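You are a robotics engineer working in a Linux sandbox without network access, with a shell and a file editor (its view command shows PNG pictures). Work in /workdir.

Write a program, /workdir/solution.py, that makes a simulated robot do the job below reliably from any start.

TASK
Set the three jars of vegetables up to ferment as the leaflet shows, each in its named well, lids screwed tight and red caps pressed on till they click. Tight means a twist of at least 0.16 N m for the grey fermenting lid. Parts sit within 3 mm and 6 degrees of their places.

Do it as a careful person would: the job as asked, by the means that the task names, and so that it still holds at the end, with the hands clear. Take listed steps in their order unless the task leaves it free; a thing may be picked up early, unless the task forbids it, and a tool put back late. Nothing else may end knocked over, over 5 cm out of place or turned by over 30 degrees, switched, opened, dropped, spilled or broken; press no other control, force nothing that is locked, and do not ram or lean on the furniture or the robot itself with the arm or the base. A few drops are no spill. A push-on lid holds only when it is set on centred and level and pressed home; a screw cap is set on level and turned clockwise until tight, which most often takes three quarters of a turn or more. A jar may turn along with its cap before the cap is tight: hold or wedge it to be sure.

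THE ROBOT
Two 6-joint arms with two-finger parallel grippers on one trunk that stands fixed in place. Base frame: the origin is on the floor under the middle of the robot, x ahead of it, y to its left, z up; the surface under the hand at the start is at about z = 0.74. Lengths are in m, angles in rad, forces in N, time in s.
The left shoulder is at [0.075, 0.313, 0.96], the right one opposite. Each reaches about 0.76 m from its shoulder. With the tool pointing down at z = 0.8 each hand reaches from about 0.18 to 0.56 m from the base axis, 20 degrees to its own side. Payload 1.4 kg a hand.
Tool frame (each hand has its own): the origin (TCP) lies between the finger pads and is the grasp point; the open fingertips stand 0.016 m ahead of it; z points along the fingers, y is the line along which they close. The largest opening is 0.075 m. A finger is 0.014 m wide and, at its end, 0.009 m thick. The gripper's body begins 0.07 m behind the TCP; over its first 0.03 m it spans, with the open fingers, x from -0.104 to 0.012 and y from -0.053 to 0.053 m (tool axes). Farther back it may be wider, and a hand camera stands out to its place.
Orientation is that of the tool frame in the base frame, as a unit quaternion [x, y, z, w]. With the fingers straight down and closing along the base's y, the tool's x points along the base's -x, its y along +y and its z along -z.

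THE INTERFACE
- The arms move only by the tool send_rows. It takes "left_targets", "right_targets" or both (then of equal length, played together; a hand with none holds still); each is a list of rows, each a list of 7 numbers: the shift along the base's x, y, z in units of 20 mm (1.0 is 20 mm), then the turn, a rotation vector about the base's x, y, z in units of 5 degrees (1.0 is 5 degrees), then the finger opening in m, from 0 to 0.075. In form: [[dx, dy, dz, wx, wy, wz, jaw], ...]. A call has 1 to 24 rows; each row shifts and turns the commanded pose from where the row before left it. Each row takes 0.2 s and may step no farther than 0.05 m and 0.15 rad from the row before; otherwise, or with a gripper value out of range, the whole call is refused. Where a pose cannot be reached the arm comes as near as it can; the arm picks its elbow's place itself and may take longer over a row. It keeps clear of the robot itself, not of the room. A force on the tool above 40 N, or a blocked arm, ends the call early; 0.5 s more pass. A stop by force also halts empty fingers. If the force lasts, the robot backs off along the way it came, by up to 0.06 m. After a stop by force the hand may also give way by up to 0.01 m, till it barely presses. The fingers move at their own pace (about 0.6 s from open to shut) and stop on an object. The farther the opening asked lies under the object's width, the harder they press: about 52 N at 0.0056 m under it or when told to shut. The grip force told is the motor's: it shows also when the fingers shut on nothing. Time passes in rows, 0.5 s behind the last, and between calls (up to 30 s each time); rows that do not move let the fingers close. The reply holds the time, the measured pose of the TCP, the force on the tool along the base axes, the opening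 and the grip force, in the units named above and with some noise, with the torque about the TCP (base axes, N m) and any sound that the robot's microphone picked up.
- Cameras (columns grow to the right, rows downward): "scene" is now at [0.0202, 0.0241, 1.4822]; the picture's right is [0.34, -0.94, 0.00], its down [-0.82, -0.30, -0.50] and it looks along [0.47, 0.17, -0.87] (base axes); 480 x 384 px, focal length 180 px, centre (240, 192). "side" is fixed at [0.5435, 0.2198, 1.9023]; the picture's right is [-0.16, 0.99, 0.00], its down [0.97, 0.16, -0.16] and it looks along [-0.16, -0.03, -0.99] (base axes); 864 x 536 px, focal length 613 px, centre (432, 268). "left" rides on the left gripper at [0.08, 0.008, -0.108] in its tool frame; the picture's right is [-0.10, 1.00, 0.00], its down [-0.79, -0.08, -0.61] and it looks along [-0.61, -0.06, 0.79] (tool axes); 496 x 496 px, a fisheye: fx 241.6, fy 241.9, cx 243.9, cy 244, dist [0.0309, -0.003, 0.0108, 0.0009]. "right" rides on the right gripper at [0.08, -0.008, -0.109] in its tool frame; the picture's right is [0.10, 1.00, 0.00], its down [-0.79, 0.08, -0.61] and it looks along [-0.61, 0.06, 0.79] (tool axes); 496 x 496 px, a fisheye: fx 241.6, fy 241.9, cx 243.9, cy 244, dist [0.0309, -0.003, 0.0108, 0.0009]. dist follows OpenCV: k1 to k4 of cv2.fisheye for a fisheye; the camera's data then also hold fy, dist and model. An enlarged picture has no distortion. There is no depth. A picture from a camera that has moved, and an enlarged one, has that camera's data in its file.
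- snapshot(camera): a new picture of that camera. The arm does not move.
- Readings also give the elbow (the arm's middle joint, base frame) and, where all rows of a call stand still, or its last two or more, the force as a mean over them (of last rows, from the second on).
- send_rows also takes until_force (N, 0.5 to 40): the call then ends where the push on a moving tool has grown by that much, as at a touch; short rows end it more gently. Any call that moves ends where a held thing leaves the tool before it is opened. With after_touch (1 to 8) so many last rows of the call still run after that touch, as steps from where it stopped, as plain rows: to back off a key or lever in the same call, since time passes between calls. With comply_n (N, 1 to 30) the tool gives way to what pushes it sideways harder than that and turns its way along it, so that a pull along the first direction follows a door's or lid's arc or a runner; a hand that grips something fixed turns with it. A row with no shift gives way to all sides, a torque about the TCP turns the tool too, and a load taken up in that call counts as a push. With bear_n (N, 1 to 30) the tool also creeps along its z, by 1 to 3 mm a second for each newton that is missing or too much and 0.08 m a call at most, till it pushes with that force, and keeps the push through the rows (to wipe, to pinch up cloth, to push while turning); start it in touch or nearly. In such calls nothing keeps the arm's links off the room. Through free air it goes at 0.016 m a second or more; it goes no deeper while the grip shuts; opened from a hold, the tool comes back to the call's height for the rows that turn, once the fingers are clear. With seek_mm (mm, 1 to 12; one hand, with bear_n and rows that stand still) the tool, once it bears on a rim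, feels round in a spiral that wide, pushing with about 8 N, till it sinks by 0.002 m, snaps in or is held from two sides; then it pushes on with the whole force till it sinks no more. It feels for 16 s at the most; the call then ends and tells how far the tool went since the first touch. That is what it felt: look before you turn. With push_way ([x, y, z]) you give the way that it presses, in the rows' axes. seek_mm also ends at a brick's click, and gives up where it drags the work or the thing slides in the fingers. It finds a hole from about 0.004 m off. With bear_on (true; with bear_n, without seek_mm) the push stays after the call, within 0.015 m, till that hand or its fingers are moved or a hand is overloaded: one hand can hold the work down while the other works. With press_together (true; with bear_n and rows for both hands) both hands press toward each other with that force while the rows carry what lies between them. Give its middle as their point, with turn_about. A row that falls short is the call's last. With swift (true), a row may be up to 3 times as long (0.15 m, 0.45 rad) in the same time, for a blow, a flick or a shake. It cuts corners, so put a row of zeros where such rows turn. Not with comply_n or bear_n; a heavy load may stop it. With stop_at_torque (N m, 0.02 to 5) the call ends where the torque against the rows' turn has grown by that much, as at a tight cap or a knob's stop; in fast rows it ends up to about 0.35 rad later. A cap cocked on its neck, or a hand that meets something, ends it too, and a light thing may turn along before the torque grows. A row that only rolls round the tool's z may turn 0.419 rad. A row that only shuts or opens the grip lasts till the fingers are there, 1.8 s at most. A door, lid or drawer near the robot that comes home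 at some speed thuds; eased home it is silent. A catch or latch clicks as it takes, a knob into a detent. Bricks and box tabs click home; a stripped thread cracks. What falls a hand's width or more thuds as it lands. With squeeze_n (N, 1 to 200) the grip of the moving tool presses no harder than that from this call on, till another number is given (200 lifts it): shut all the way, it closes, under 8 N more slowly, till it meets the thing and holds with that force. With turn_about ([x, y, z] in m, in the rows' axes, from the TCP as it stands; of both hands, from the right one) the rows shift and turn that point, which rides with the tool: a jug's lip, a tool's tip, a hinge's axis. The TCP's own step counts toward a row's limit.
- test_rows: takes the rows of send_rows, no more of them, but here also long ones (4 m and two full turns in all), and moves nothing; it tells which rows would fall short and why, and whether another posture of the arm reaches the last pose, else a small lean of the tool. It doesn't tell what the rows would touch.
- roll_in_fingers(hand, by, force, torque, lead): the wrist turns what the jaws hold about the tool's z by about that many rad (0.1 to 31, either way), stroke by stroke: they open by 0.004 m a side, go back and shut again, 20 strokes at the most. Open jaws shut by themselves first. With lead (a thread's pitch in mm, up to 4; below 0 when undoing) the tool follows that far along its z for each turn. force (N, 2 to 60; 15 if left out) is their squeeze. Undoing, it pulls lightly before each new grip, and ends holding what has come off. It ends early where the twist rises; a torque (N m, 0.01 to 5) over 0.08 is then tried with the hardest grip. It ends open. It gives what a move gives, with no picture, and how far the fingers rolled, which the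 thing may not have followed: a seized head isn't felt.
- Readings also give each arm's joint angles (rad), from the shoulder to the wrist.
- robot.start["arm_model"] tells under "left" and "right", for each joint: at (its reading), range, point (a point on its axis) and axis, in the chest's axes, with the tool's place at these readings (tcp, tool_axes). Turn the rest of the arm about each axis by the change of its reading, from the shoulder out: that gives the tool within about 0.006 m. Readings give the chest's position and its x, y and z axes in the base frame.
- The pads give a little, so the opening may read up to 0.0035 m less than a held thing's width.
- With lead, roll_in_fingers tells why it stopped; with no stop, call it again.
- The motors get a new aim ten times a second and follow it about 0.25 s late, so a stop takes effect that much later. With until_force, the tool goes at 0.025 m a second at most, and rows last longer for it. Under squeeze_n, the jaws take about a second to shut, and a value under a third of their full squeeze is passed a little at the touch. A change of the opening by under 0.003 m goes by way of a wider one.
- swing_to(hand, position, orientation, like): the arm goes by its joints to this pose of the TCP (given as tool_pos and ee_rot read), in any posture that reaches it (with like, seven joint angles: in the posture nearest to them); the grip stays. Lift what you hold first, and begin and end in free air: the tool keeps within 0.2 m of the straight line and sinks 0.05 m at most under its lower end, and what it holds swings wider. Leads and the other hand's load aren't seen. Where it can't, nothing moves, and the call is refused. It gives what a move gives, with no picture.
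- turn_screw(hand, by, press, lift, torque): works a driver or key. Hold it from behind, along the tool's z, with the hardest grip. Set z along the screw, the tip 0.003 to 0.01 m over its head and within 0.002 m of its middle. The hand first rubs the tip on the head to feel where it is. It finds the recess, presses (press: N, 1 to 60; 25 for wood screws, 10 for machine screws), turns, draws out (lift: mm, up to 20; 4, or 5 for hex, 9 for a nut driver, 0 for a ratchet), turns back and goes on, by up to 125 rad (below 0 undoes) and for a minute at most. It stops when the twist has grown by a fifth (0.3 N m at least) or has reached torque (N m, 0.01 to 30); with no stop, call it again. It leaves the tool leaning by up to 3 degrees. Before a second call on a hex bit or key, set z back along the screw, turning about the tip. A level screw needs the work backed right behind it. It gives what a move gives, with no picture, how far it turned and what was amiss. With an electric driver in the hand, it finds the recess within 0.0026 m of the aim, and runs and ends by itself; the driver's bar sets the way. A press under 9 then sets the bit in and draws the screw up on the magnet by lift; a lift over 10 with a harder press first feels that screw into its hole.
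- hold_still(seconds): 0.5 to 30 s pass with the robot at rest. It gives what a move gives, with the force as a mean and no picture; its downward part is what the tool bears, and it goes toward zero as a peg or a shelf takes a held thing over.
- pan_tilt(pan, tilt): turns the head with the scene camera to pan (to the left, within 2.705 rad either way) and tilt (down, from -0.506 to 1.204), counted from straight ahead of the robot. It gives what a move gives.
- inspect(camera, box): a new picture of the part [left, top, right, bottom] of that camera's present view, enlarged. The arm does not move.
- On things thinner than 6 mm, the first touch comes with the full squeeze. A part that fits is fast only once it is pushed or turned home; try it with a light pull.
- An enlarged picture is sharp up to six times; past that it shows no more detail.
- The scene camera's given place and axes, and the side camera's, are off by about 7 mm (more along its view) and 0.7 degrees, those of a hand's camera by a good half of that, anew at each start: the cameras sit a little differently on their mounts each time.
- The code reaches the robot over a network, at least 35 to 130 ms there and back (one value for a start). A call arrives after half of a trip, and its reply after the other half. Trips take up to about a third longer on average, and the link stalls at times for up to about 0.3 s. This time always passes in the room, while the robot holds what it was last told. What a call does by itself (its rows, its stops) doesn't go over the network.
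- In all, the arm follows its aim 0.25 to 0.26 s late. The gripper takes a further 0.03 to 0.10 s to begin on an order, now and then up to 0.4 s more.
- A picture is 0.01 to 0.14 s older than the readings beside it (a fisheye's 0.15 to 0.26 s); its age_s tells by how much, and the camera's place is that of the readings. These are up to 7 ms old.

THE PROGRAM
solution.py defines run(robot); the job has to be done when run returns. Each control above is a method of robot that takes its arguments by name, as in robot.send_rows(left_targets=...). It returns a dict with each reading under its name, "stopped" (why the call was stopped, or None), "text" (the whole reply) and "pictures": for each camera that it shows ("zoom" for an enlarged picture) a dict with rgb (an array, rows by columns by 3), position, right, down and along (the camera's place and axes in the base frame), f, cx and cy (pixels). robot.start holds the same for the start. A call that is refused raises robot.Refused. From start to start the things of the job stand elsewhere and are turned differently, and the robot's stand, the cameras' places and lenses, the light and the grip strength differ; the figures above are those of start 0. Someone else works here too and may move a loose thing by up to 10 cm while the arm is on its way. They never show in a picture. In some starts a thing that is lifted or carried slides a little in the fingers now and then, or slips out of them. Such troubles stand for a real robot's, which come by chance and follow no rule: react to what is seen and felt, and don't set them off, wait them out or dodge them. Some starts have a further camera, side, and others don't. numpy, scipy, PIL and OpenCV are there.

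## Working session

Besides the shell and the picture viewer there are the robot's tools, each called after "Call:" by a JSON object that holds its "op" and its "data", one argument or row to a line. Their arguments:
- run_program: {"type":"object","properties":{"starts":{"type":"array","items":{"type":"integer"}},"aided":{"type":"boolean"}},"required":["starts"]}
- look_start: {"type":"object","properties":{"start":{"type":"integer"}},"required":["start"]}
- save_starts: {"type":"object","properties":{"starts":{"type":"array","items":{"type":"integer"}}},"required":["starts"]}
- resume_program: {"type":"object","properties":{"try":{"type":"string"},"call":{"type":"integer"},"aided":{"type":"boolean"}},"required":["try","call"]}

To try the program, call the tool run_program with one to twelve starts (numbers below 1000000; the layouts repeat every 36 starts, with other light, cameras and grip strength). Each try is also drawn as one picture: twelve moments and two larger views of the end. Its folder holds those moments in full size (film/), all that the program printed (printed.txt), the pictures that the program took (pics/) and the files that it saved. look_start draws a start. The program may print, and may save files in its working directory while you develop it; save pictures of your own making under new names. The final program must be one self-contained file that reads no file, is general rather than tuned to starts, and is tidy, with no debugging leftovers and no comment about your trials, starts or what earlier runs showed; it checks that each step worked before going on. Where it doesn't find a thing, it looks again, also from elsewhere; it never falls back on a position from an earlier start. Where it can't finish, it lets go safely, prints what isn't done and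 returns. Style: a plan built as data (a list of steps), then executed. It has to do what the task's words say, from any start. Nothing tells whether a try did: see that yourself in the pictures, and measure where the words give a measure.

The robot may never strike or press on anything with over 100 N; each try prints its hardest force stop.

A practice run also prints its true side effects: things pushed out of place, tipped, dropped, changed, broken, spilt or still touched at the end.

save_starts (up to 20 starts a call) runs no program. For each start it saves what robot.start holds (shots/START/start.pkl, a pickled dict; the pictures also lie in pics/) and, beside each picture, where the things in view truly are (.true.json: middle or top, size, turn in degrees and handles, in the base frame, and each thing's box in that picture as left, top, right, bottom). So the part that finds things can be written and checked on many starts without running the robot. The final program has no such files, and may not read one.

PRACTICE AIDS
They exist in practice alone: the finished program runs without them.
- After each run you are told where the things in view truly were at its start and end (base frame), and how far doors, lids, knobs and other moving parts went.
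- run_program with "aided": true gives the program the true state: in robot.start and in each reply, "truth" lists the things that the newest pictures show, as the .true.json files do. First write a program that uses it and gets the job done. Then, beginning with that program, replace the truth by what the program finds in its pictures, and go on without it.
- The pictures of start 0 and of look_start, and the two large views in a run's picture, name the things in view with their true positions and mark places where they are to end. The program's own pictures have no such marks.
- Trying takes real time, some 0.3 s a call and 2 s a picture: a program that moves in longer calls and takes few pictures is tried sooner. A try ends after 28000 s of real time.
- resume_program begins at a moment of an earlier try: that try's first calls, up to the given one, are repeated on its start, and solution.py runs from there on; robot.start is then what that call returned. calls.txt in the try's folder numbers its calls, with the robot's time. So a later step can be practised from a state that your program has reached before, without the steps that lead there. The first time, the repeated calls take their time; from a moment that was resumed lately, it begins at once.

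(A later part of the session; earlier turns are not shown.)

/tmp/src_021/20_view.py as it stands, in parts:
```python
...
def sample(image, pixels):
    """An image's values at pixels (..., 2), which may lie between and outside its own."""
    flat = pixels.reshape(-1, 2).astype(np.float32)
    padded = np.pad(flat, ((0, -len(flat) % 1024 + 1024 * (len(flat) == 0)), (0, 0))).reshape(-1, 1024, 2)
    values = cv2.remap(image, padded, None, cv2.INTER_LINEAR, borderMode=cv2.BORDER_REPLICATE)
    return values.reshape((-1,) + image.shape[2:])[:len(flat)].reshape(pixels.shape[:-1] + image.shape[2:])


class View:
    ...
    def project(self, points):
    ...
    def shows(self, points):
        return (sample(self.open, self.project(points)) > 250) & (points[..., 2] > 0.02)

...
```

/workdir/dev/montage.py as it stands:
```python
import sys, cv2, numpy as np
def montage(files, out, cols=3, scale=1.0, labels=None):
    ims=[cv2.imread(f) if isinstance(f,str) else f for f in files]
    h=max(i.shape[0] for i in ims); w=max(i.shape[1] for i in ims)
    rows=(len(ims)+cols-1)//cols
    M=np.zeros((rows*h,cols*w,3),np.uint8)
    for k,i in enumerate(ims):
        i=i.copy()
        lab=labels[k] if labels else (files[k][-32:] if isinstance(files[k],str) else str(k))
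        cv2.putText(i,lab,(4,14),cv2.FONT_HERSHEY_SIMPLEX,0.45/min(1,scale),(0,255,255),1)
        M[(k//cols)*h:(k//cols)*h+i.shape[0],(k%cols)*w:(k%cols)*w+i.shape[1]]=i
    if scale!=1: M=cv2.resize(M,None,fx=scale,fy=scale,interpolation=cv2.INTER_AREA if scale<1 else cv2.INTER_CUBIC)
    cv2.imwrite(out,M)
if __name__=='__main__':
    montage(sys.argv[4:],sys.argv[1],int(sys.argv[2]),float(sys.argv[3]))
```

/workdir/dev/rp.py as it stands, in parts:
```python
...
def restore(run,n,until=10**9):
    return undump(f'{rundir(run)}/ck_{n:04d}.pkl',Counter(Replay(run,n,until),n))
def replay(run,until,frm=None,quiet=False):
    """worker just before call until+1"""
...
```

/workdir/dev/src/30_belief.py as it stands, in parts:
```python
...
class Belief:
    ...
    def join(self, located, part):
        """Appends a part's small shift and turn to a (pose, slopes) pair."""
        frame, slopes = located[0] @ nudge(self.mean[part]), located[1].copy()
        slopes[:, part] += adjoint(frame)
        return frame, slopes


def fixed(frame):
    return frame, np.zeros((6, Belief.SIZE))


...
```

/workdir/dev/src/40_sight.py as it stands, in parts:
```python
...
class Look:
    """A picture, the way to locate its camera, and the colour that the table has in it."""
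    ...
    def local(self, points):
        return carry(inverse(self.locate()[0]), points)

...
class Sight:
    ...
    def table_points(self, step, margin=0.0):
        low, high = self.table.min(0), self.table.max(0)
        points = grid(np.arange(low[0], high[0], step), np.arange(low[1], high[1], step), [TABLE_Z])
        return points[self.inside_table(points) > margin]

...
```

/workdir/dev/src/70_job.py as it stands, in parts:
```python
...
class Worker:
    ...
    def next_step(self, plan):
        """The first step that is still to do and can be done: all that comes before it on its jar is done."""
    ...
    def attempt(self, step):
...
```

```bash
cd /workdir/dev; tail -40 ../runs/023_start10/log.txt | cut -c1-220; python sm.py 023 | cut -c1-260
```

```text
    return old(s,step)
  File "solution.py", line 2108, in attempt
    getattr(self, step.action)(step)
    ~~~~~~~~~~~~~~~~~~~~~~~~~~^^^^^^
  File "solution.py", line 2185, in <lambda>
    old=getattr(cls,name);setattr(cls,name,lambda s,*a,**k:f(old,s,*a,**k))
                                                           ~^^^^^^^^^^^^^^
  File "solution.py", line 2253, in _
    try: return old(s,*a)
                ~~~^^^^^^
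  File "solution.py", line 1750, in look_round
    self.sight.survey()
    ~~~~~~~~~~~~~~~~~^^
  File "solution.py", line 2185, in <lambda>
    old=getattr(cls,name);setattr(cls,name,lambda s,*a,**k:f(old,s,*a,**k))
                                                           ~^^^^^^^^^^^^^^
  File "solution.py", line 2225, in _
    old(s);log('  SURVEY missing',[t.kind for t in s.things if not t.known])
    ~~~^^^
  File "solution.py", line 1080, in survey
    self.search([whole], self.FURNITURE)
    ~~~~~~~~~~~^^^^^^^^^^^^^^^^^^^^^^^^^
  File "solution.py", line 1053, in search
    self.discover(looks, rests, wanted, trials)
    ~~~~~~~~~~~~~^^^^^^^^^^^^^^^^^^^^^^^^^^^^^^
  File "solution.py", line 966, in discover
    for score, frame in self.scan(rest, wanted[0], *trial)]
                        ~~~~~~~~~^^^^^^^^^^^^^^^^^^^^^^^^^
  File "solution.py", line 940, in scan
    colour = look.likeness(thing.colour, places[:, None] + some).mean(1) if len(places) else colour
             ~~~~~~~~~~~~~^^^^^^^^^^^^^^^^^^^^^^^^^^^^^^^^^^^^^^
  File "solution.py", line 697, in likeness
    apart = (self.view.tone - self.table_tone - COLOURS[colour]) / leeway
             ~~~~~~~~~~~~~~~^~~~~~~~~~~~~~~~~
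TypeError: unsupported operand type(s) for -: 'float' and 'NoneType'

END kraut 
END beet 
END carrot 
UNDONE ['jar for the kraut', 'jar for the beet', 'jar for the carrot', 'weight for the kraut', 'weight for the beet', 'weight for the carrot', 'lid for the kraut', 'lid for the beet', 'lid for the carrot', 'airlock for t
== 023_start1
      LOSE jar [455.0 615.1 792.5]
   jar kraut  try 0 call 12 | Moved('the jar is not where it was') at ['fit:2026', 'fetch:2014', 'pick:1827', 'check_loose:1772']
   END carrot jar est[2.0 1.6 0.8]
   UNDONE [] calls 604 cpu 152 wall 1897
== 023_start2
   UNDONE [] calls 614 cpu 161 wall 1903
== 023_start4
      LOSE float [306.3 -211.1 755.1]
   float kraut  try 0 call 410 | Trouble('the float is not between the fingers') at ['fit:2026', 'fetch:2014', 'pick:1834']
   END beet jar est[-1.0 1.8 0.7]
   END carrot jar est[-1.7 1.7 0.6]
   UNDONE [] calls 584 cpu 148 wall 1803
== 023_start5
      SURVEY missing ['airlock']
   airlock carrot  try 0 call 428 | Trouble('no airlock is to be seen') at ['fit:2026', 'fetch:2010']
      SURVEY missing ['airlock']
   airlock carrot  try 1 call 438 | Trouble('no airlock is to be seen') at ['fit:2026', 'fetch:2010']
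      SURVEY missing ['airlock']
   airlock carrot  try 2 call 495 | Trouble('no airlock is to be seen') at ['fit:2026', 'fetch:2010']
      SURVEY missing ['airlock']
   airlock carrot  try 3 call 505 | Trouble('no airlock is to be seen') at ['fit:2026', 'fetch:2010']
      SURVEY missing ['airlock']
   airlock carrot  try 4 call 513 | Trouble('no airlock is to be seen') at ['fit:2026', 'fetch:2010']
      SURVEY missing ['airlock']
   airlock carrot  try 5 call 570 | Trouble('no airlock is to be seen') at ['fit:2026', 'fetch:2010']
      SURVEY missing ['airlock']
   airlock carrot  try 6 call 580 | Trouble('no airlock is to be seen') at ['fit:2026', 'fetch:2010']
      SURVEY missing ['airlock']
   airlock carrot  try 7 call 588 | Trouble('no airlock is to be seen') at ['fit:2026', 'fetch:2010']
      SURVEY missing ['airlock']
      SURVEY missing ['airlock']
   END kraut jar est[-1.3 1.7 0.8]
   END carrot jar est[-1.4 1.8 0.9]
   UNDONE ['airlock for the carrot', 'float for the carrot', 'cap for the carrot'] calls 770 cpu 220 wall 2188
== 023_start6
      LOSE weight [574.4 440.2 754.6]
   weight beet  try 0 call 109 | Moved('the weight is not where it was') at ['fit:2026', 'fetch:2014', 'pick:1827', 'check_loose:1772']
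   END beet weight est[0.2 0.7 -2.4] true[0.0 1.0 35.0] t0
   END carrot jar est[0.9 1.9 0.8] | weight est[0.8 -0.5 -2.4] true[1.0 1.0 35.0] t0
   UNDONE [] calls 610 cpu 160 wall 1854
== 023_start8
      LOSE lid [338.1 -151.1 753.9]
   lid kraut  try 0 call 158 | Moved('the lid is not where it was') at ['fit:2026', 'fetch:2014', 'pick:1827', 'check_loose:1772']
   END carrot jar est[-1.2 1.9 0.7]
   UNDONE [] calls 607 cpu 153 wall 1885
== 023_start9
   END kraut jar est[-1.9 1.1 2.0]
   UNDONE [] calls 785 cpu 188 wall 2302
== 023_start10
   look round  try 0 call 0 | TypeError("unsupported operand type(s) for -: 'float' and 'NoneType'") at ['look_round:1750', 'survey:1080', 'search:1053', 'discover:966', 'scan:940', 'likeness:697']
   Traceback (most recent call last):
   Traceback (most recent call last):
   UNDONE ['jar for the kraut', 'jar for the beet', 'jar for the carrot', 'weight for the kraut', 'weight for the beet', 'weight for the carrot', 'lid for the kraut', 'lid for the beet', 'lid for the car
== 023_start12
      LOSE weight [486.3 616.6 754.7]
   weight carrot  try 0 call 133 | Moved('the weight is not where it was') at ['fit:2026', 'fetch:2014', 'pick:1827', 'check_loose:1772']
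   END carrot weight est[-0.3 0.5 -3.7] true[-1.0 2.0 35.0] t0
   UNDONE [] calls 612 cpu 156 wall 1904
== 023_start15
   END beet jar est[-1.8 -1.3 0.5]
   UNDONE [] calls 656 cpu 164 wall 1935
```

```bash
cd /workdir/dev; cat src/40_sight.py
```

```text
# ---------------------------------------------------------------------------- seeing

class Look:
    """A picture, the way to locate its camera, and the colour that the table has in it."""

    def __init__(self, view, locate, table_tone):
        self.view, self.locate, self.table_tone, self.colours = view, locate, table_tone, {}

    def local(self, points):
        return carry(inverse(self.locate()[0]), points)

    def likeness(self, colour, points):
        """How much the picture has this colour at these points of the room, from 0 to 1."""
        if colour not in self.colours:
            vivid = norm(COLOURS[colour][:2])
            leeway = [0.07 + 0.17 * vivid, 0.07 + 0.17 * vivid, 0.24 + 0.3 * min(vivid, 0.6)]
            apart = (self.view.tone - self.table_tone - COLOURS[colour]) / leeway
            self.colours[colour] = np.exp(-0.5 * (apart ** 2).sum(-1)).astype(np.float32)
        return sample(self.colours[colour], self.view.project(self.local(points)))


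@dataclass
class Fit:
    twist: np.ndarray
    information: np.ndarray
    pull: np.ndarray
    share: float
    points: np.ndarray
    likeness: float = 0.0


class Sight:
    """Finds the things with the head's and the hands' cameras and keeps track of them."""

    FURNITURE = ("leaflet", "stand", "rack")
    PARTS = ("jar", "cap", "float", "weight", "lid", "airlock")

    def __init__(self, robot, belief, arms):
        self.robot, self.belief, self.arms = robot, belief, arms
        self.head = belief.add(spreads(7, 14, 0.7, 0.7))
        self.lens = {name: View(robot.start["pictures"][name]) for name in ("scene", *arms)}
        self.tones, self.table, self.aimed, self.mirages = {}, None, set(), []
        self.things = [Thing(belief, kind) for kind in self.FURNITURE]
        self.things += [Thing(belief, kind, name) for kind in ("well", "jar") for name in VEGETABLES]
        self.things += [Thing(belief, kind) for kind in self.PARTS[1:] for _ in VEGETABLES]

    def all(self, kind):
        return [thing for thing in self.things if thing.kind == kind]

    def one(self, kind, colour=None):
        return next(thing for thing in self.all(kind) if colour in (None, thing.colour))

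    def placed(self):
        """The things whose place is known, with their poses."""
        return [(thing, thing.frame) for thing in self.things if thing.is_known()]

    def lose(self, thing):
        """Forgets where a thing is, and with it all that sat on it."""
        for other in self.things:
            if other.parent is thing:
                self.lose(other)
        thing.last_seen, thing.known, thing.parent, thing.home = thing.middle, False, None, False

    def inside_table(self, points):
        """How far points lie inside the table's edges."""
        sides = unit(np.roll(self.table, -1, 0) - self.table)
        offsets = points[..., None, :2] - self.table
        return (sides[:, 0] * offsets[..., 1] - sides[:, 1] * offsets[..., 0]).min(-1)

    def table_points(self, step, margin=0.0):
        low, high = self.table.min(0), self.table.max(0)
        points = grid(np.arange(low[0], high[0], step), np.arange(low[1], high[1], step), [TABLE_Z])
        return points[self.inside_table(points) > margin]

    def cells(self, across, along):
        """The corners of the table's parts, when it is divided so; they overlap a little."""
        sides = sorted((self.table[1] - self.table[0], self.table[3] - self.table[0]), key=norm)
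        sides = np.array(sides) / [[across], [along]]
        cells = grid(range(across), range(along))[:, None] + grid([-0.06, 1.06], [-0.06, 1.06])
        return np.insert(self.table[0] + cells @ sides, 2, TABLE_Z, axis=-1)

    def onto_furniture(self, points):
        """Points of the table, lifted onto the stand or the rack where they lie under one."""
        for thing, frame in self.placed():
            if thing.kind in ("stand", "rack"):
                under = shape_distance(thing.shape, carry(inverse(frame), points + 0.008 * UP)) < 0
                points = points + under[:, None] * thing.shape.height * UP
        return points

    # ---- taking pictures

    def take(self, camera, box=None):
        if box is None:
            view = View(self.robot.snapshot(camera=camera)["pictures"][camera])
            self.lens[camera] = view
        else:
            view = View(self.robot.inspect(camera=camera, box=[float(edge) for edge in box])["pictures"]["zoom"])
        if camera == "scene":
            look = Look(view, lambda: self.belief.join(fixed(view.told), self.head), None)
        else:
            arm = self.arms[camera]
            arm.follow(view.told @ inverse(arm.camera_in_tool))
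            look = Look(view, arm.locate_camera, None)
        if self.table is None:
            self.table = self.find_table(look)
        points = look.local(self.table_points(0.012))
        tones = sample(view.tone, view.project(points))[view.shows(points)]
        tones = tones[(tones[:, 1] - tones[:, 0] > 0.1) & (tones[:, 2] > 4.0)]
        if len(tones) > 40:
            blue = tones[:, 1] - tones[:, 0]
            self.tones[camera] = np.median(tones[blue > 0.75 * np.percentile(blue, 80)], 0)
        look.table_tone = self.tones.get(camera, self.tones.get("scene"))
        return look

    def box_round(self, camera, points, least):
        """A box of the camera's shape round these points of its frame, at least that many pixels high."""
        lens = self.lens[camera]
        pixels = lens.project(points)
        shape = lens.size / lens.size[1]
        half = shape * min(max((np.ptp(pixels, axis=0) / shape).max(), least), 0.75 * lens.size[1]) / 2
        middle = np.clip((pixels.min(0) + pixels.max(0)) / 2, half, lens.size - half)
        return np.r_[middle - half, middle + half]

    @staticmethod
    def find_table(look):
        """Corners of the table, the bluest patch of its size, counter-clockwise."""
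        blue = cv2.GaussianBlur(look.view.tone[..., 1] - look.view.tone[..., 0], (0, 0), 0.7)
        xs, ys = span(0.7, 0.01), span(1.3, 0.01)
        cells, size = grid(xs, ys, [0.0]), (TABLE_SIZE / 0.01).round().astype(int)
        level, best = None, (-np.inf, None)
        for frame in pose([0.55, 0.2, TABLE_Z]) @ spin(span(25 * DEG, 1 * DEG)):
            points = look.local(carry(frame, cells))
            shown, values = look.view.shows(points), sample(blue, look.view.project(points))
            level = np.percentile(values[shown], 92) - 0.15 if level is None else level
            votes = (((values - level) / 0.08).clip(-1, 1) * shown).reshape(len(xs), len(ys))
            score = cv2.boxFilter(votes, -1, size[::-1].tolist(), borderType=cv2.BORDER_CONSTANT)
            best = max(best, (score.max(), frame @ pose(cells[score.argmax()])), key=lambda choice: choice[0])
        if best[0] < 0:
            raise Trouble("the table is not in view")
        return carry(best[1], np.c_[[(-1, -1), (1, -1), (1, 1), (-1, 1)] * TABLE_SIZE / 2, np.zeros(4)])[:, :2]

    # ---- measuring things that are roughly known

    def unhidden(self, look, points, others):
        """Which of these points of the room the picture shows, given the other things."""
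        camera = look.locate()[0]
        shown = look.view.shows(carry(inverse(camera), points))
        middle, eye = points.mean(0), camera[:3, 3]
        reach, way = norm(points - middle, axis=1).max() + 0.11, unit(eye - middle)
        for other, frame in others:
            if other.shape.prism or norm(np.cross(frame[:3, 3] - middle, way)) < reach:
                local = carry(inverse(frame), np.r_[points, [eye]])
                shown &= ~hidden_by(other.shape, local[:-1], local[-1])
        return shown

    @staticmethod
    def is_veiled(look, thing, others):
        """Whether a thing is seen through the wall of a clear one, other than its own base."""
        ray = np.linspace(thing.middle, look.locate()[0][:3, 3], 60)
        return any(shape_distance(other.shape, carry(inverse(frame), ray)).min() < 0.003 for other, frame in others
                   if other.kind in ("jar", "airlock") and other is not thing.parent and not thing.shape.prism)

    def visible_outline(self, look, shape, frame, others):
        """The rows of a shape's outline that show with it at this pose, and their share of all."""
        eye = (inverse(frame) @ look.locate()[0])[:3, 3]
        rows = outline(shape, eye, 2.5 * norm(eye) / look.view.focal[0])
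        shown = self.unhidden(look, carry(frame, rows[:, :3]), others)
        return rows[shown], shown.mean()

    def fit(self, look, thing, frame, prior, others):
        """Fits a thing's outline, starting from this pose in the room."""
        camera = look.locate()[0]
        seen = inverse(camera) @ frame
        rows = self.visible_outline(look, thing.shape, frame, others)[0]
        twist = search_outline(look.view, seen, rows, prior) if len(rows) >= 10 else np.zeros(6)
        fit = Fit(*fit_outline(look.view, seen, lambda at: self.visible_outline(look, thing.shape, camera @ at, others)[0],
                               twist, prior, (2.0, 1.3, 1.0)))
        if thing.shape.dye and not (thing.known and thing.parent):
            points = carry(frame @ nudge(fit.twist), np.array(thing.shape.dye) * MM)
            likeness = look.likeness(thing.colour, points)[self.unhidden(look, points, others)]
            if len(likeness) > 3:
                fit.likeness = likeness.mean()
                fit.share *= min((0.65 if thing.known else 0.4) + 2 * fit.likeness, 1.0)
        return fit

    def absorb(self, look, seen, slopes, fit, doubt=1.0):
        """Takes a fit in, no firmer than the outline's model deserves."""
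        points = carry(seen, fit.points)
        middle, size = points.mean(0), norm(points.std(0))
        blur = doubt * np.hypot(0.3 * norm(middle) / look.view.focal[0], 0.12 * MM)
        floor = np.diag([blur ** 2] * 3 + [(1.5 * blur / size) ** 2] * 3)
        floor[:3, :3] += np.outer(middle, middle) * (0.7 * blur / size) ** 2
        about = adjoint(inverse(seen) @ pose(middle))
        damping = np.linalg.inv(np.eye(6) + fit.information @ about @ floor @ about.T)
        self.belief.absorb(slopes, damping @ fit.information, damping @ fit.pull)

    def measure(self, look, thing, placed):
        """Whether a thing is where it is thought to be, or close by; None if the picture cannot tell."""
        others = [entry for entry in placed if entry[0] is not thing]
        frame = thing.frame
        seen, slopes = relative(thing.locate(), look.locate())
        rows, showing = self.visible_outline(look, thing.shape, frame, others)
        if len(rows) < 16 or (showing < 0.3 and not thing.shape.prism):
            return None
        fit = self.fit(look, thing, frame, self.belief.spread(slopes), others)
        if fit.share < 0.7 and showing > 0.5:
            play = slopes[:, thing.part] * thing.play
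            wider = self.fit(look, thing, frame, self.belief.spread(slopes) + play @ play.T, others)
            if wider.share > max(fit.share + 0.15, 0.6):
                self.belief.loosen(thing.part, thing.play)
                fit = wider
        if fit.share < 0.45:
            plain = showing > 0.7 and len(rows) > 30 and not self.is_veiled(look, thing, others)
            return False if plain and fit.share * fit.likeness < 0.15 else None
        self.absorb(look, seen, slopes, fit, (1.0 if fit.share > 0.65 else 3.0) * (5 if thing.kind in ("rack", "leaflet") else 1))
        return True

    def register(self, look, placed):
        """Lays the outlines of all things on the picture at once, where the camera's place is too vague."""
        world, middles = [np.zeros((0, 6))], []
        for thing, frame in placed:
            if thing.kind not in ("rack", "leaflet") and not thing.in_hand():
                rows = self.visible_outline(look, thing.shape, frame, [entry for entry in placed if entry[0] is not thing])[0]
                world.append(np.c_[carry(frame, rows[:, :3]), rows[:, 3:] @ frame[:3, :3].T])
                middles += [(len(rows) * (thing.kind != "stand"), thing)]
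        world = np.concatenate(world)
        if len(world) < 60:
            return
        frame, moves = max(middles, key=lambda entry: entry[0])[1].locate()
        moves = np.r_[(adjoint(pose(-frame[:3, 3])) @ moves)[:3], 0 * moves[3:]]
        seen, slopes = relative((np.eye(4), moves), look.locate())
        prior, flow = self.belief.spread(slopes), look.view.flow(seen, world[::10, :3])
        if np.einsum("nij,jk,nik->", flow, prior, flow) / len(flow) < 6 ** 2:
            return
        twist = search_outline(look.view, seen, world, prior)
        fit = Fit(*fit_outline(look.view, seen, lambda at: world[look.view.shows(carry(at, world[:, :3]))],
                               twist, prior, (4.0, 3.0, 2.0, 1.5)))
        if fit.share > 0.3:
            self.absorb(look, seen, slopes, fit, 5.0)

    def observe(self, look, things):
        """Measures these things in one picture; tells of each whether it is there."""
        self.register(look, self.placed())
        verdicts = {}
        for thing in things:
            if thing.is_known():
                verdicts[thing] = self.measure(look, thing, self.placed())
        return verdicts

    # ---- finding things anew

    def scan(self, look, thing, places, stance):
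        """The best of these places for a thing in one stance: a list of (score, pose)."""
        shape, camera = thing.shape, look.locate()[0]
        places = places[look.view.shows(look.local(places + (stance @ [0, 0, shape.height / 2, 1])[:3]))]
        colour = np.ones(len(places))
        if shape.dye:
            dye = carry(stance, np.array(shape.dye) * MM)
            for some in (dye[::len(dye) // 3], dye):
                colour = look.likeness(thing.colour, places[:, None] + some).mean(1) if len(places) else colour
                places, colour = places[colour > 0.2], colour[colour > 0.2]
        if not len(places):
            return []
        best = np.argsort(-colour)[:400 if shape.prism else None]
        places, colour = places[best], colour[best]
        frames = pose(places) @ stance
        eyes = (inverse(frames) @ camera)[:, :3, 3]
        facing, usual = np.arctan2(eyes[:, 1], eyes[:, 0]), np.median(eyes, 0)
        turned = frames @ spin((facing - np.arctan2(usual[1], usual[0])) * (not shape.prism))
        rows = outline(shape, usual, 2 * MM)
        points, pixels, normals = look.view.trace(inverse(camera) @ turned, rows[::max(len(rows) // 60, 1)])
        shown = look.view.shows(points)
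        blur = max((2.4 if shape.prism else 1.6) * MM * look.view.focal[0] / norm(usual), 1.0)
        score = (look.view.support(pixels, normals, blur) * shown).sum(1) / np.maximum(shown.sum(1), 0.8 * shown.shape[1])
        score *= np.minimum(0.3 + 1.4 * colour, 1)
        found = []
        while score.max() > 0.15 and len(found) < 6:
            found.append((score.max(), frames[score.argmax()]))
            score[norm(places - places[score.argmax()], axis=1) < (0.05 if shape.prism else 0.012)] = 0
        return found

    def discover(self, looks, rests, wanted, trials):
        """Looks for these like things, by trials of (places, stance), and takes the best fits for them."""
        shape, placed, fits = wanted[0].shape, self.placed(), []
        finds = [(score, look, frame) for look, rest in zip(looks, rests) for trial in trials
                 for score, frame in self.scan(rest, wanted[0], *trial)]
        for score, look, frame in sorted(finds, key=lambda find: -find[0]):
            rivals = sum(norm((fit[2] - frame) @ [0, 0, shape.height / 2, 1]) < 0.03 for fit in fits)
            if len(fits) < 8 * len(wanted) and rivals < 5 and self.is_vacant(shape, frame, placed):
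                about = adjoint(pose(axes=frame[:3, :3].T)) * self.table_spread(shape, frame, 4, 3)
                fit = self.fit(look, wanted[0], frame, about @ about.T, placed)
                showing = self.visible_outline(look, shape, frame, placed)[1]
                merit = fit.share * min(showing + 0.35, 1.0) * min(0.6 + 1.2 * score, 1.0) * (0.85 if lean(frame) > 1 else 1.0)
                fits.append((merit, look, frame @ nudge(fit.twist)))
        waiting = list(wanted)
        for merit, look, frame in sorted(fits, key=lambda fit: -fit[0]):
            if waiting and merit > (0.45 if shape.dye else 0.55) and self.is_vacant(shape, frame, self.placed()):
                self.lay(waiting[-1], frame, 25)
                self.adopt(look, waiting.pop())

    @staticmethod
    def table_spread(shape, frame, across, twirl):
        """Spread of something that rests on the table; upright round things have no turn to speak of."""
        return spreads(across, 0.3, 0.2, twirl if shape.prism or lean(frame) > 1 else 0.0)

    def lay(self, thing, frame, across):
        """Takes a thing to rest on the table, to within so many mm."""
        thing.put(None, frame, self.table_spread(thing.shape, frame, across, 5), self.table_spread(thing.shape, frame, 10, 6))

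    def adopt(self, look, thing):
        """Ties a thing that was just found to the picture that it was found in."""
        seen, slopes = relative(thing.locate(), look.locate())
        play = slopes[:, thing.part] * thing.play / 8
        others = [entry for entry in self.placed() if entry[0] is not thing]
        self.absorb(look, seen, slopes, self.fit(look, thing, thing.frame, play @ play.T + 1e-8 * np.eye(6), others))

    @staticmethod
    def is_vacant(shape, frame, placed):
        """Whether a shape at this pose would leave the known things their room."""
        core = [(0, 0, shape.height / 2 / MM)] + [point for radius, bottom, top in shape.bodies
                                                  for point in ring(0.7 * radius, (bottom + top) / 2, 6)]
        core = carry(frame, np.array(core) * MM)
        return all(shape_distance(other.shape, carry(inverse(at), core)).min() > 0 for other, at in placed)

    def missing(self, kind):
        """Groups of like things of a kind whose place is not known."""
        lost = [thing for thing in self.all(kind) if not thing.known]
        return [[thing for thing in lost if thing.colour == colour] for colour in dict.fromkeys(t.colour for t in lost)]

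    def unexplained(self, look):
        """A picture with only those lines left that lie on the table and belong to no known thing."""
        free = look.view.silhouette(look.local(np.c_[self.table, np.full(4, TABLE_Z)]))
        for thing, frame in self.placed():
            if thing.kind != "well":
                free &= ~look.view.silhouette(look.local(carry(frame, hull_of(thing.shape))))
        return Look(look.view.only(free), look.locate, look.table_tone)

    def promising(self, looks, thing, places, height):
        """The places over which a picture shows the thing's colour or, for a clear one, edges unaccounted for."""
        points, keep = places + height * UP, np.zeros(len(places), bool)
        for look in looks:
            local = look.local(points)
            if thing.shape.dye:
                aside = thing.shape.bodies[0][0] * 0.7 * MM * np.array(ring(1, 0, 3))
                likely = look.likeness(thing.colour, points[:, None] + aside).mean(1) > 0.15
            else:
                blur = 7 * MM * look.view.focal[0] / np.median(local[:, 2].clip(0.1))
                likely = sample(cv2.GaussianBlur(norm(look.view.lines, axis=2), (0, 0), blur), look.view.project(local)) > 0.17
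            keep |= likely & look.view.shows(local)
        for kind, place in self.mirages:
            keep &= (kind != thing.kind) | (norm(places[:, :2] - place[:2], axis=1) > 0.02)
        return places[keep]

    def search(self, looks, kinds, near=None):
        """Finds what is missing of these kinds in these pictures; near a given point, also what has fallen over."""
        for wanted in [group for kind in kinds for group in self.missing(kind)]:
            thing, shape = wanted[0], wanted[0].shape
            rests = looks if shape.dye else [self.unexplained(look) for look in looks]
            places = self.table_points(0.008 if shape.prism else 0.0035)
            if near is not None:
                places = places[norm(places[:, :2] - near[:2], axis=1) < 0.2]
            if shape.prism:
                trials = [(places, stance) for stance in spin(span(0.7 if thing.kind == "leaflet" else np.pi / 2, 0.05))]
            else:
                places = self.onto_furniture(places)
                height = shape.dye[0][2] * MM if shape.dye else 0.65 * shape.height
                trials = [(self.promising(rests, thing, places, height), np.eye(4))]
            if near is not None and thing.kind in ("airlock", "float"):
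                radius = shape.bodies[-1][0] * MM
                lying = pose([-shape.height / 2, 0, radius], turn([0, np.pi / 2, 0]))
                places = self.promising(rests, thing, places[::2], radius)
                trials += [(places, stance) for stance in spin(np.arange(12 if thing.kind == "float" else 24) * np.pi / 12) @ lying]
            self.discover(looks, rests, wanted, trials)

    def name_wells(self, looks):
        """Gives each well of the stand the vegetable whose colour its floor has."""
        stand = self.one("stand")
        seats = pose([[0, step * WELL_PITCH, WELL_FLOOR] for step in (-1, 0, 1)])
        floors = carry(stand.frame @ seats, np.array(ring(8, 0)) * MM)
        likeness = np.max([[(look.likeness(name, floors) * look.view.shows(look.local(floors))).mean(1)
                            for name in VEGETABLES] for look in looks], 0)
        order = max(itertools.permutations(range(3)), key=lambda order: likeness[range(3), order].sum())
        if np.sort(likeness[range(3), order])[1] < 0.15:
            raise Trouble("the wells' colours are not to be seen")
        for name, index in zip(VEGETABLES, order):
            self.one("well", name).put(stand, seats[index], spreads(0.15, 0.1, 0.1), np.zeros(6))

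    def survey(self):
        """Checks all things with the head's camera and looks for the missing; the arms must be aside."""
        camera = self.take("scene").locate()[0]
        stand = self.one("stand")
        before = stand.frame

        def zoom(corners):
            return self.take("scene", self.box_round("scene", carry(inverse(camera), np.r_[corners, corners + 0.08 * UP]), 70))

        whole = zoom(self.cells(1, 1)[0])
        for thing, there in self.observe(whole, [self.one(kind) for kind in self.FURNITURE]).items():
            thing.known = there is not False
        self.search([whole], self.FURNITURE)
        if not stand.known:
            raise Trouble("the stand is not to be seen")
        if (stand.frame.T @ before)[0, 0] < 0:
            stand.rest = stand.rest @ spin(np.pi)
        looks = [zoom(corners) for corners in self.cells(2, 3)]
        if not self.one("well").known:
            self.name_wells(looks)
        verdicts = [self.observe(look, self.things) for look in looks]
        for thing in self.things:
            said = [verdict.get(thing) for verdict in verdicts]
            if (thing.parent is None or thing.kind == "cap") and not thing.shape.prism and False in said and True not in said:
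                self.lose(thing)
        self.search(looks, self.PARTS)

    # ---- the hands' cameras

    def hand_look(self, side, box=None):
        """A picture of a hand's camera in which the gripper itself is left out."""
        arm = self.arms[side]
        if side not in self.aimed:
            self.aim_camera(arm)
        look = self.take(side, box)
        tool = relative(arm.locate(), look.locate())[0]
        for corners in (on_finger(FINGER_HULL, arm.opening, 1), on_finger(FINGER_HULL, arm.opening, -1), np.array(PALM_HULL) * MM):
            look.view.open[look.view.silhouette(carry(tool, corners))] = 0
        return look

    def aim_camera(self, arm):
        """Learns from the open fingertips how a hand's camera sits on its mount."""
        rows = finger_outline(arm.opening)
        look = self.take(arm.side, self.box_round(arm.side, carry(inverse(arm.camera_in_tool), rows[:, :3]), 200))
        seen, slopes = relative(arm.locate(), look.locate())
        prior = self.belief.spread(slopes)
        twist = search_outline(look.view, seen, rows, prior)
        fit = Fit(*fit_outline(look.view, seen, lambda at: rows, twist, prior, (4.0, 3.0, 2.0, 1.3, 1.0)))
        if fit.share > 0.7:
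            self.absorb(look, seen, slopes, fit)
            self.aimed.add(arm.side)

    def glance(self, side):
        """Measures all that a hand's whole picture shows; gives the picture and the verdicts."""
        look = self.hand_look(side)
        eye = look.locate()[0][:3, 3]
        near = [thing for thing, frame in self.placed()
                if thing.kind not in ("rack", "leaflet") and norm(frame[:3, 3] - eye) < 0.5]
        plainness = {"stand": 0, "well": 2, "jar": 2, "airlock": 3}
        return look, self.observe(look, sorted(near, key=lambda thing: (plainness.get(thing.kind, 1), norm(thing.middle - eye))))

    def comb(self, side, corners):
        """Looks for all that is missing in a hand's enlarged picture of a part of the table."""
        self.glance(side)
        camera = self.arms[side].locate_camera()[0]
        look = self.hand_look(side, self.box_round(side, carry(inverse(camera), corners), 120))
        self.search([look], self.PARTS, corners.mean(0))

    def peer(self, side, things, context=()):
        """Measures these things in an enlarged picture of a hand's camera."""
        camera = self.arms[side].locate_camera()[0]
        points = np.concatenate([carry(thing.frame, outline(thing.shape, (inverse(thing.frame) @ camera)[:3, 3], 0.004)[:, :3])
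                                 for thing in things])
        points = (points[:, None] + 0.01 * np.r_[np.eye(3), -np.eye(3)]).reshape(-1, 3)
        look = self.hand_look(side, self.box_round(side, carry(inverse(camera), points), 120))
        return self.observe(look, [*context, *things])
```

```bash
cd /workdir/dev; ls ../runs/023_start10/pics; python montage.py /tmp/m.png 3 1 ../runs/023_start10/pics/*scene*.png ../runs/023_start10/pics/*zoom*.png; sed -n 1,154p src/20_view.py
```

```text
000_left.json
000_left.png
000_right.json
000_right.png
000_scene.json
000_scene.png
000_side.json
000_side.png
006_scene.json
006_scene.png
007_zoom.json
007_zoom.png
# ---------------------------------------------------------------------------- pictures

def sample(image, pixels):
    """An image's values at pixels (..., 2), which may lie between and outside its own."""
    flat = pixels.reshape(-1, 2).astype(np.float32)
    padded = np.pad(flat, ((0, -len(flat) % 1024 + 1024 * (len(flat) == 0)), (0, 0))).reshape(-1, 1024, 2)
    values = cv2.remap(image, padded, None, cv2.INTER_LINEAR, borderMode=cv2.BORDER_REPLICATE)
    return values.reshape((-1,) + image.shape[2:])[:len(flat)].reshape(pixels.shape[:-1] + image.shape[2:])


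class View:
    """One picture with its lens; points are given in the camera's frame."""

    def __init__(self, picture):
        self.focal = np.array([picture["f"], picture.get("fy", picture["f"])], float)
        self.centre = np.array([picture["cx"], picture["cy"]], float) - 0.5
        self.fisheye = picture["dist"] if picture.get("model") == "fisheye" else None
        axes = np.array([picture["right"], picture["down"], picture["along"]], float).T
        self.told = pose(picture["position"], turn(rotvec_of(axes)))
        self.image = cv2.GaussianBlur(np.asarray(picture["rgb"], np.float32), (0, 0), 0.7)
        self.size = np.array(self.image.shape[1::-1])
        self.open = np.zeros(self.image.shape[:2], np.uint8)
        self.open[4:-4, 4:-4] = 255
        if self.fisheye is not None:
            self.open &= cv2.circle(0 * self.open, tuple(int(c) for c in self.centre), int(1.08 * self.focal[0]), 255, -1)
        light = np.log(self.image + 6)
        self.tone = np.dstack([light[..., 0] - light[..., 1], light[..., 2] - light[..., 1], light[..., 1]])
        across, down = (cv2.Sobel(self.image, -1, *way) / 8 for way in ((1, 0), (0, 1)))
        xx, xy, yy = (across * across).sum(2), (across * down).sum(2), (down * down).sum(2)
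        self.grain = max(float(np.percentile(np.sqrt(xx + yy), 25)), 0.5)
        self.lines = np.dstack([xx - yy, 2 * xy]) / (xx + yy + (3 * self.grain) ** 2)[..., None]
        self.blurred = {}

    def project(self, points):
        x, y, z = points[..., 0], points[..., 1], points[..., 2]
        if self.fisheye is None:
            scale = 1 / np.maximum(z, 1e-3)
        else:
            radius = np.sqrt(x * x + y * y) + 1e-12
            angle = np.arctan2(radius, z)
            scale = angle * np.polyval([*self.fisheye[::-1], 1], angle * angle) / radius
        return np.stack([x * scale * self.focal[0] + self.centre[0], y * scale * self.focal[1] + self.centre[1]], -1)

    def rays(self, pixels):
        """Lines of sight of a picture without distortion."""
        flat = (pixels - self.centre) / self.focal
        return np.concatenate([flat, np.ones(flat.shape[:-1] + (1,))], -1)

    def shows(self, points):
        return (sample(self.open, self.project(points)) > 250) & (points[..., 2] > 0.02)

    def silhouette(self, corners):
        """Mask of what the hull of these corners takes up in the picture."""
        pairs = np.array(list(itertools.combinations(corners, 2)))
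        points = np.linspace(pairs[:, 0], pairs[:, 1], 2 if self.fisheye is None else 7).reshape(-1, 3)
        pixels = self.project(points[points[:, 2] > 0.01]).clip(-3000, 3000).round().astype(np.int32)
        mask = np.zeros_like(self.open)
        return cv2.fillConvexPoly(mask, cv2.convexHull(pixels), 1) > 0 if len(pixels) else mask > 0

    def only(self, mask):
        """A copy that has no lines outside the mask."""
        rest = copy.copy(self)
        rest.lines, rest.blurred = self.lines * cv2.erode(mask.astype(np.uint8), np.ones((5, 5)))[..., None], {}
        return rest

    def trace(self, frames, rows):
        """Where outline rows fall for these poses in the camera's frame: points, pixels, normals."""
        points = carry(frames, rows[:, :3])
        pixels = self.project(points)
        x, y = np.moveaxis(self.project(carry(frames, rows[:, :3] + 1e-4 * rows[:, 3:])) - pixels, -1, 0)
        length = np.sqrt(x * x + y * y) + 1e-12
        return points, pixels, np.stack([-y / length, x / length], -1)

    def flow(self, frame, points):
        """How the pixels of a frame's points move with a twist of that frame: (n, 2, 6)."""
        seen = carry(frame, points)
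        pixels = self.project(seen)
        shift = np.stack([self.project(seen + 1e-6 * axis) - pixels for axis in frame[:3, :3].T], -1) / 1e-6
        return np.concatenate([shift, np.cross(points[:, None], shift)], -1)

    def support(self, pixels, normals, blur):
        """How well lines of the picture run along these points, from -1 to 1."""
        blur = round(float(blur), 1)
        if blur not in self.blurred:
            self.blurred[blur] = cv2.GaussianBlur(self.lines, (0, 0), blur)
        lines = sample(self.blurred[blur], pixels)
        x, y = normals[..., 0], normals[..., 1]
        return lines[..., 0] * (x * x - y * y) + lines[..., 1] * 2 * x * y

    def edges(self, pixels, normals, reach):
        """Offset along each normal to the likeliest edge near by, and the trust in it."""
        steps = span(1.5 * reach + 1.5, 0.5)
        aside = normals[:, None, None, ::-1] * [-1, 1] * np.array([-1, 0, 1])[:, None]
        probes = pixels[:, None, None] + steps[:, None, None] * normals[:, None, None] + aside
        strip = sample(self.image, probes)
        slope = norm((strip[:, 2:] - strip[:, :-2]).mean(2), axis=2)
        before, here, after, steps = slope[:, :-2], slope[:, 1:-1], slope[:, 2:], steps[2:-2]
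        square = (here ** 2 - 0.7 * ((strip[:, 2:-2, 2] - strip[:, 2:-2, 0]) ** 2).sum(2)).clip(0)
        merit = square ** 0.25 * np.exp(-0.5 * (steps / reach) ** 2) * (here >= before) * (here > after)
        best = np.arange(len(pixels)), merit.argmax(1)
        between = (before - after)[best] / ((before - 2 * here + after)[best] - 1e-9)
        strength = square[best] * (merit[best] > 0)
        return steps[best[1]] + 0.25 * between.clip(-1, 1), strength / (strength + (3 * self.grain) ** 2)


def fit_outline(view, frame, draw, twist, prior, reaches):
    """Twist of a frame that lays its outline on the picture's edges.

    draw(frame) gives the outline's rows. Returns the twist, what the picture alone tells of
    it (an information matrix and vector), the share of the outline that fits, and its points.
    """
    firmness = np.linalg.inv(prior + 1e-12 * np.eye(6))
    for reach in reaches:
        moved = frame @ nudge(twist)
        rows = draw(moved)
        if len(rows) < 10:
            return twist, np.zeros((6, 6)), np.zeros(6), 0.0, rows[:, :3]
        _, pixels, normals = view.trace(moved, rows)
        offsets, trust = view.edges(pixels, normals, reach)
        slopes = np.einsum("ni,nij->nj", normals, view.flow(moved, rows[:, :3]))
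        offsets = offsets + slopes @ twist
        for _ in range(4):
            misses = offsets - slopes @ twist
            weights = trust / (1 + (misses / (0.5 * reach + 0.3)) ** 2) ** 2 / (0.5 * reach + 0.3) ** 2
            information, pull = slopes.T @ (weights[:, None] * slopes), slopes.T @ (weights * offsets)
            twist = np.linalg.solve(information + firmness, pull)
    return twist, information, pull, float((trust * (abs(misses) < 1.1)).mean()), rows[:, :3]


def search_outline(view, frame, rows, prior):
    """The twist, among those that the prior allows, whose outline the picture supports best."""
    rows = rows[::max(len(rows) // 120, 1)]
    flow = view.flow(frame, rows[:, :3]).reshape(-1, 6)
    root = np.linalg.cholesky(prior + 1e-12 * np.eye(6))
    _, pixels_per_sigma, ways = np.linalg.svd(flow @ root / np.sqrt(len(rows)), full_matrices=False)
    _, pixels, normals = view.trace(frame, rows)
    best, halves = np.zeros(4), 3.5 * pixels_per_sigma[:4]
    ways = root @ ways[:4].T / pixels_per_sigma[:4]
    while halves.max() > 2.5:
        step = 1.5
        while np.prod(2 * np.ceil(halves / step) * (halves > step) + 1) > 5000:
            step *= 1.2
        tries = best + grid(*[span(half * (half > step), step) for half in halves])
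        if halves.max() > 20:
            _, moved, turned = view.trace(frame @ nudge(tries @ ways.T), rows)
        else:
            _, pixels, turned = view.trace(frame @ nudge(ways @ best), rows)
            moved = pixels + ((tries - best) @ ways.T @ flow.T).reshape(len(tries), -1, 2)
        score = view.support(moved, turned, 0.6 * step).mean(1)
        best = tries[(score * np.exp(-0.015 * ((tries / pixels_per_sigma[:4]) ** 2).sum(1))).argmax()]
        halves = np.minimum(halves, 1.5 * step)
    return ways @ best
```

View /tmp/m.png

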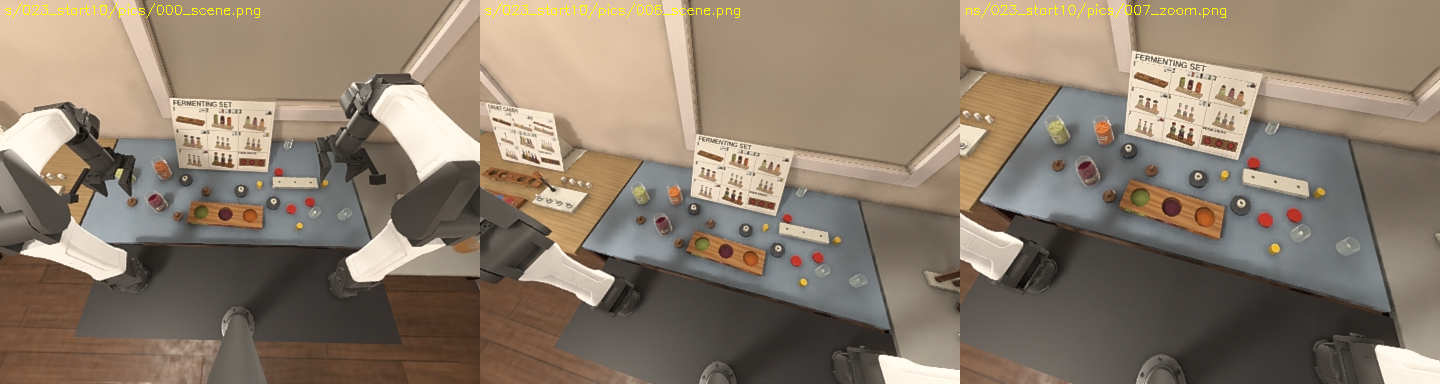

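```bash
cd /workdir/dev; cat > /tmp/t.py <<'E'
import sys;sys.path.insert(0,'/workdir/dev')
from rp import *
import rp
W=replay('023_start10',6,0,quiet=True) if 0 else None
W,plan=restore('023_start10',0)
try: W.attempt(W.next_step(plan))
except Exception as e: print(repr(e))
S=W.sight;print(S.table,S.tones)
v=S.lens['scene'];look=Look(v,lambda:S.belief.join(fixed(v.told),S.head),None)
p=look.local(S.table_points(.012));t=sample(v.tone,v.project(p))[v.shows(p)]
print(len(t),np.percentile(t,[5,25,50,75,95],axis=0),np.percentile(t[:,1]-t[:,0],[5,25,50,75,95]))
E
python /tmp/t.py 2>&1 | tail -20; sed -n 1,60p src/10_shapes.py
```

```text
    for score, frame in self.scan(rest, wanted[0], *trial)]
                        ~~~~~~~~~^^^^^^^^^^^^^^^^^^^^^^^^^
  File "/workdir/dev/src/40_sight.py", line 260, in scan
    colour = look.likeness(thing.colour, places[:, None] + some).mean(1) if len(places) else colour
             ~~~~~~~~~~~~~^^^^^^^^^^^^^^^^^^^^^^^^^^^^^^^^^^^^^^
  File "/workdir/dev/src/40_sight.py", line 17, in likeness
    apart = (self.view.tone - self.table_tone - COLOURS[colour]) / leeway
             ~~~~~~~~~~~~~~~^~~~~~~~~~~~~~~~~
TypeError: unsupported operand type(s) for -: 'float' and 'NoneType'

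TypeError("unsupported operand type(s) for -: 'float' and 'NoneType'")
[[ 0.185 -0.515]
 [ 0.735 -0.515]
 [ 0.735  0.655]
 [ 0.185  0.655]] {}
4365 [[-0.0459 -0.3889  4.4129]
 [-0.0369 -0.0842  4.7493]
 [-0.0241  0.0051  4.871 ]
 [ 0.0645  0.0171  4.9948]
 [ 0.3683  0.0248  5.3674]] [-0.7628 -0.1684  0.0294  0.0545  0.0671]
# ---------------------------------------------------------------------------- shapes

@dataclass
class Lathe:
    """A surface of revolution: (radius, height) in mm from the bottom up."""
    profile: tuple
    solid: bool = True
    rings: tuple = ()     # corners whose whole circle shows
    hidden: tuple = ()    # corners whose circle does not show
    faint: bool = False   # shows only in close pictures


@dataclass
class Shape:
    height: float
    lathes: tuple = ()
    prism: tuple = ()     # length along y and the cross-section's corners (x, z), in mm
    bodies: tuple = ()    # cylinders (radius, bottom, top) in mm that fill the thing out
    dye: tuple = ()       # points in mm that show its colour


def ring(radius, height, count=12):
    return tuple((radius * np.cos(a), radius * np.sin(a), height) for a in np.arange(count) * 2 * np.pi / count)


def block(length, width, height):
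    return length, ((-width / 2, 0), (width / 2, 0), (width / 2, height), (-width / 2, height))


SHAPES = {
    "jar": Shape(0.105, (Lathe(((26.3, 2.8), (26.3, 70.6)), rings=(1,)), Lathe(((25.6, 103.9),), False, (0,)),
                         Lathe(((22.85, 103.9),), False, (0,)), Lathe(((29.1, 25), (29.1, 84)), False, (), (0, 1), True)),
                 bodies=((29, 0, 105),), dye=ring(17, 66)),
    "weight": Shape(0.0293, (Lathe(((20.55, 0.3), (20.55, 8.7), (19.4, 11.3))),
                             Lathe(((6.85, 11.3), (6.85, 27.7), (4.9, 29.3)), hidden=(0,))),
                    bodies=((20.6, 0, 11), (7, 11, 29.3)), dye=ring(15, 6)),
    "lid": Shape(0.0278, (Lathe(((29.7, 0), (29.7, 15.2))), Lathe(((11, 15.5), (11, 26.7), (10.1, 27.8))),
                          Lathe(((6.2, 27.8),), False, (0,))), bodies=((30, 0, 15.5), (11, 15.5, 28)), dye=ring(25, 8)),
    "airlock": Shape(0.068, (Lathe(((17, 18.5), (17, 68)), False, (1,)), Lathe(((15.1, 68),), False, (0,)),
                             Lathe(((15.1, 18.9),), False, (0,)), Lathe(((3.95, 19.4), (3.95, 50.5), (2.6, 51.8))),
                             Lathe(((2.3, 0), (4, 5), (4, 15)), False, (), (1, 2), True)),
                     bodies=((4, 0, 18), (17, 18, 68))),
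    "float": Shape(0.03, (Lathe(((10.4, 0), (10.4, 29), (9.3, 29.9))),), bodies=((10.5, 0, 30),), dye=ring(6, 18)),
    "cap": Shape(0.012, (Lathe(((20.4, 0), (20.4, 11.4), (19.3, 12))),), bodies=((20.5, 0, 12),), dye=ring(14, 7)),
    "well": Shape(0.0177, (Lathe(((30.4, 17.7),), False, (0,)),)),
    "stand": Shape(0.028, prism=block(300, 92, 27.7),
                   dye=tuple(itertools.product((-34, 34), (-138, -50, 50, 138), (27.7,)))),
    "rack": Shape(0.017, prism=block(200, 50, 17), dye=tuple(itertools.product((-15, 15), (-88, -30, 30, 88), (17,)))),
    "leaflet": Shape(0.265, prism=(420, ((0, 0), (120, 0), (144, 265))),
                     dye=tuple((144 * up, y, 265 * up) for up in (0.05, 0.3, 0.58, 0.85) for y in (-195, -75, 75, 195))),
}
WELL_FLOOR, WELL_PITCH = 0.010, 0.1
VEGETABLES = ("kraut", "beet", "carrot")
# Colours against the table's: log red/green, log blue/green and log brightness.
COLOURS = {
    "kraut": (0.05, -0.6, 0.12), "beet": (0.68, 0.08, -0.9), "carrot": (0.66, -0.76, -0.25),
    "weight": (0.34, -0.3, -0.44), "lid": (0.07, -0.04, -0.62), "float": (0.28, -1.16, 0.15),
    "cap": (1.16, -0.2, -0.8), "stand": (0.43, -0.51, -0.12), "rack": (0.14, -0.2, 0.36), "leaflet": (0.15, -0.2, 0.25),
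}
```

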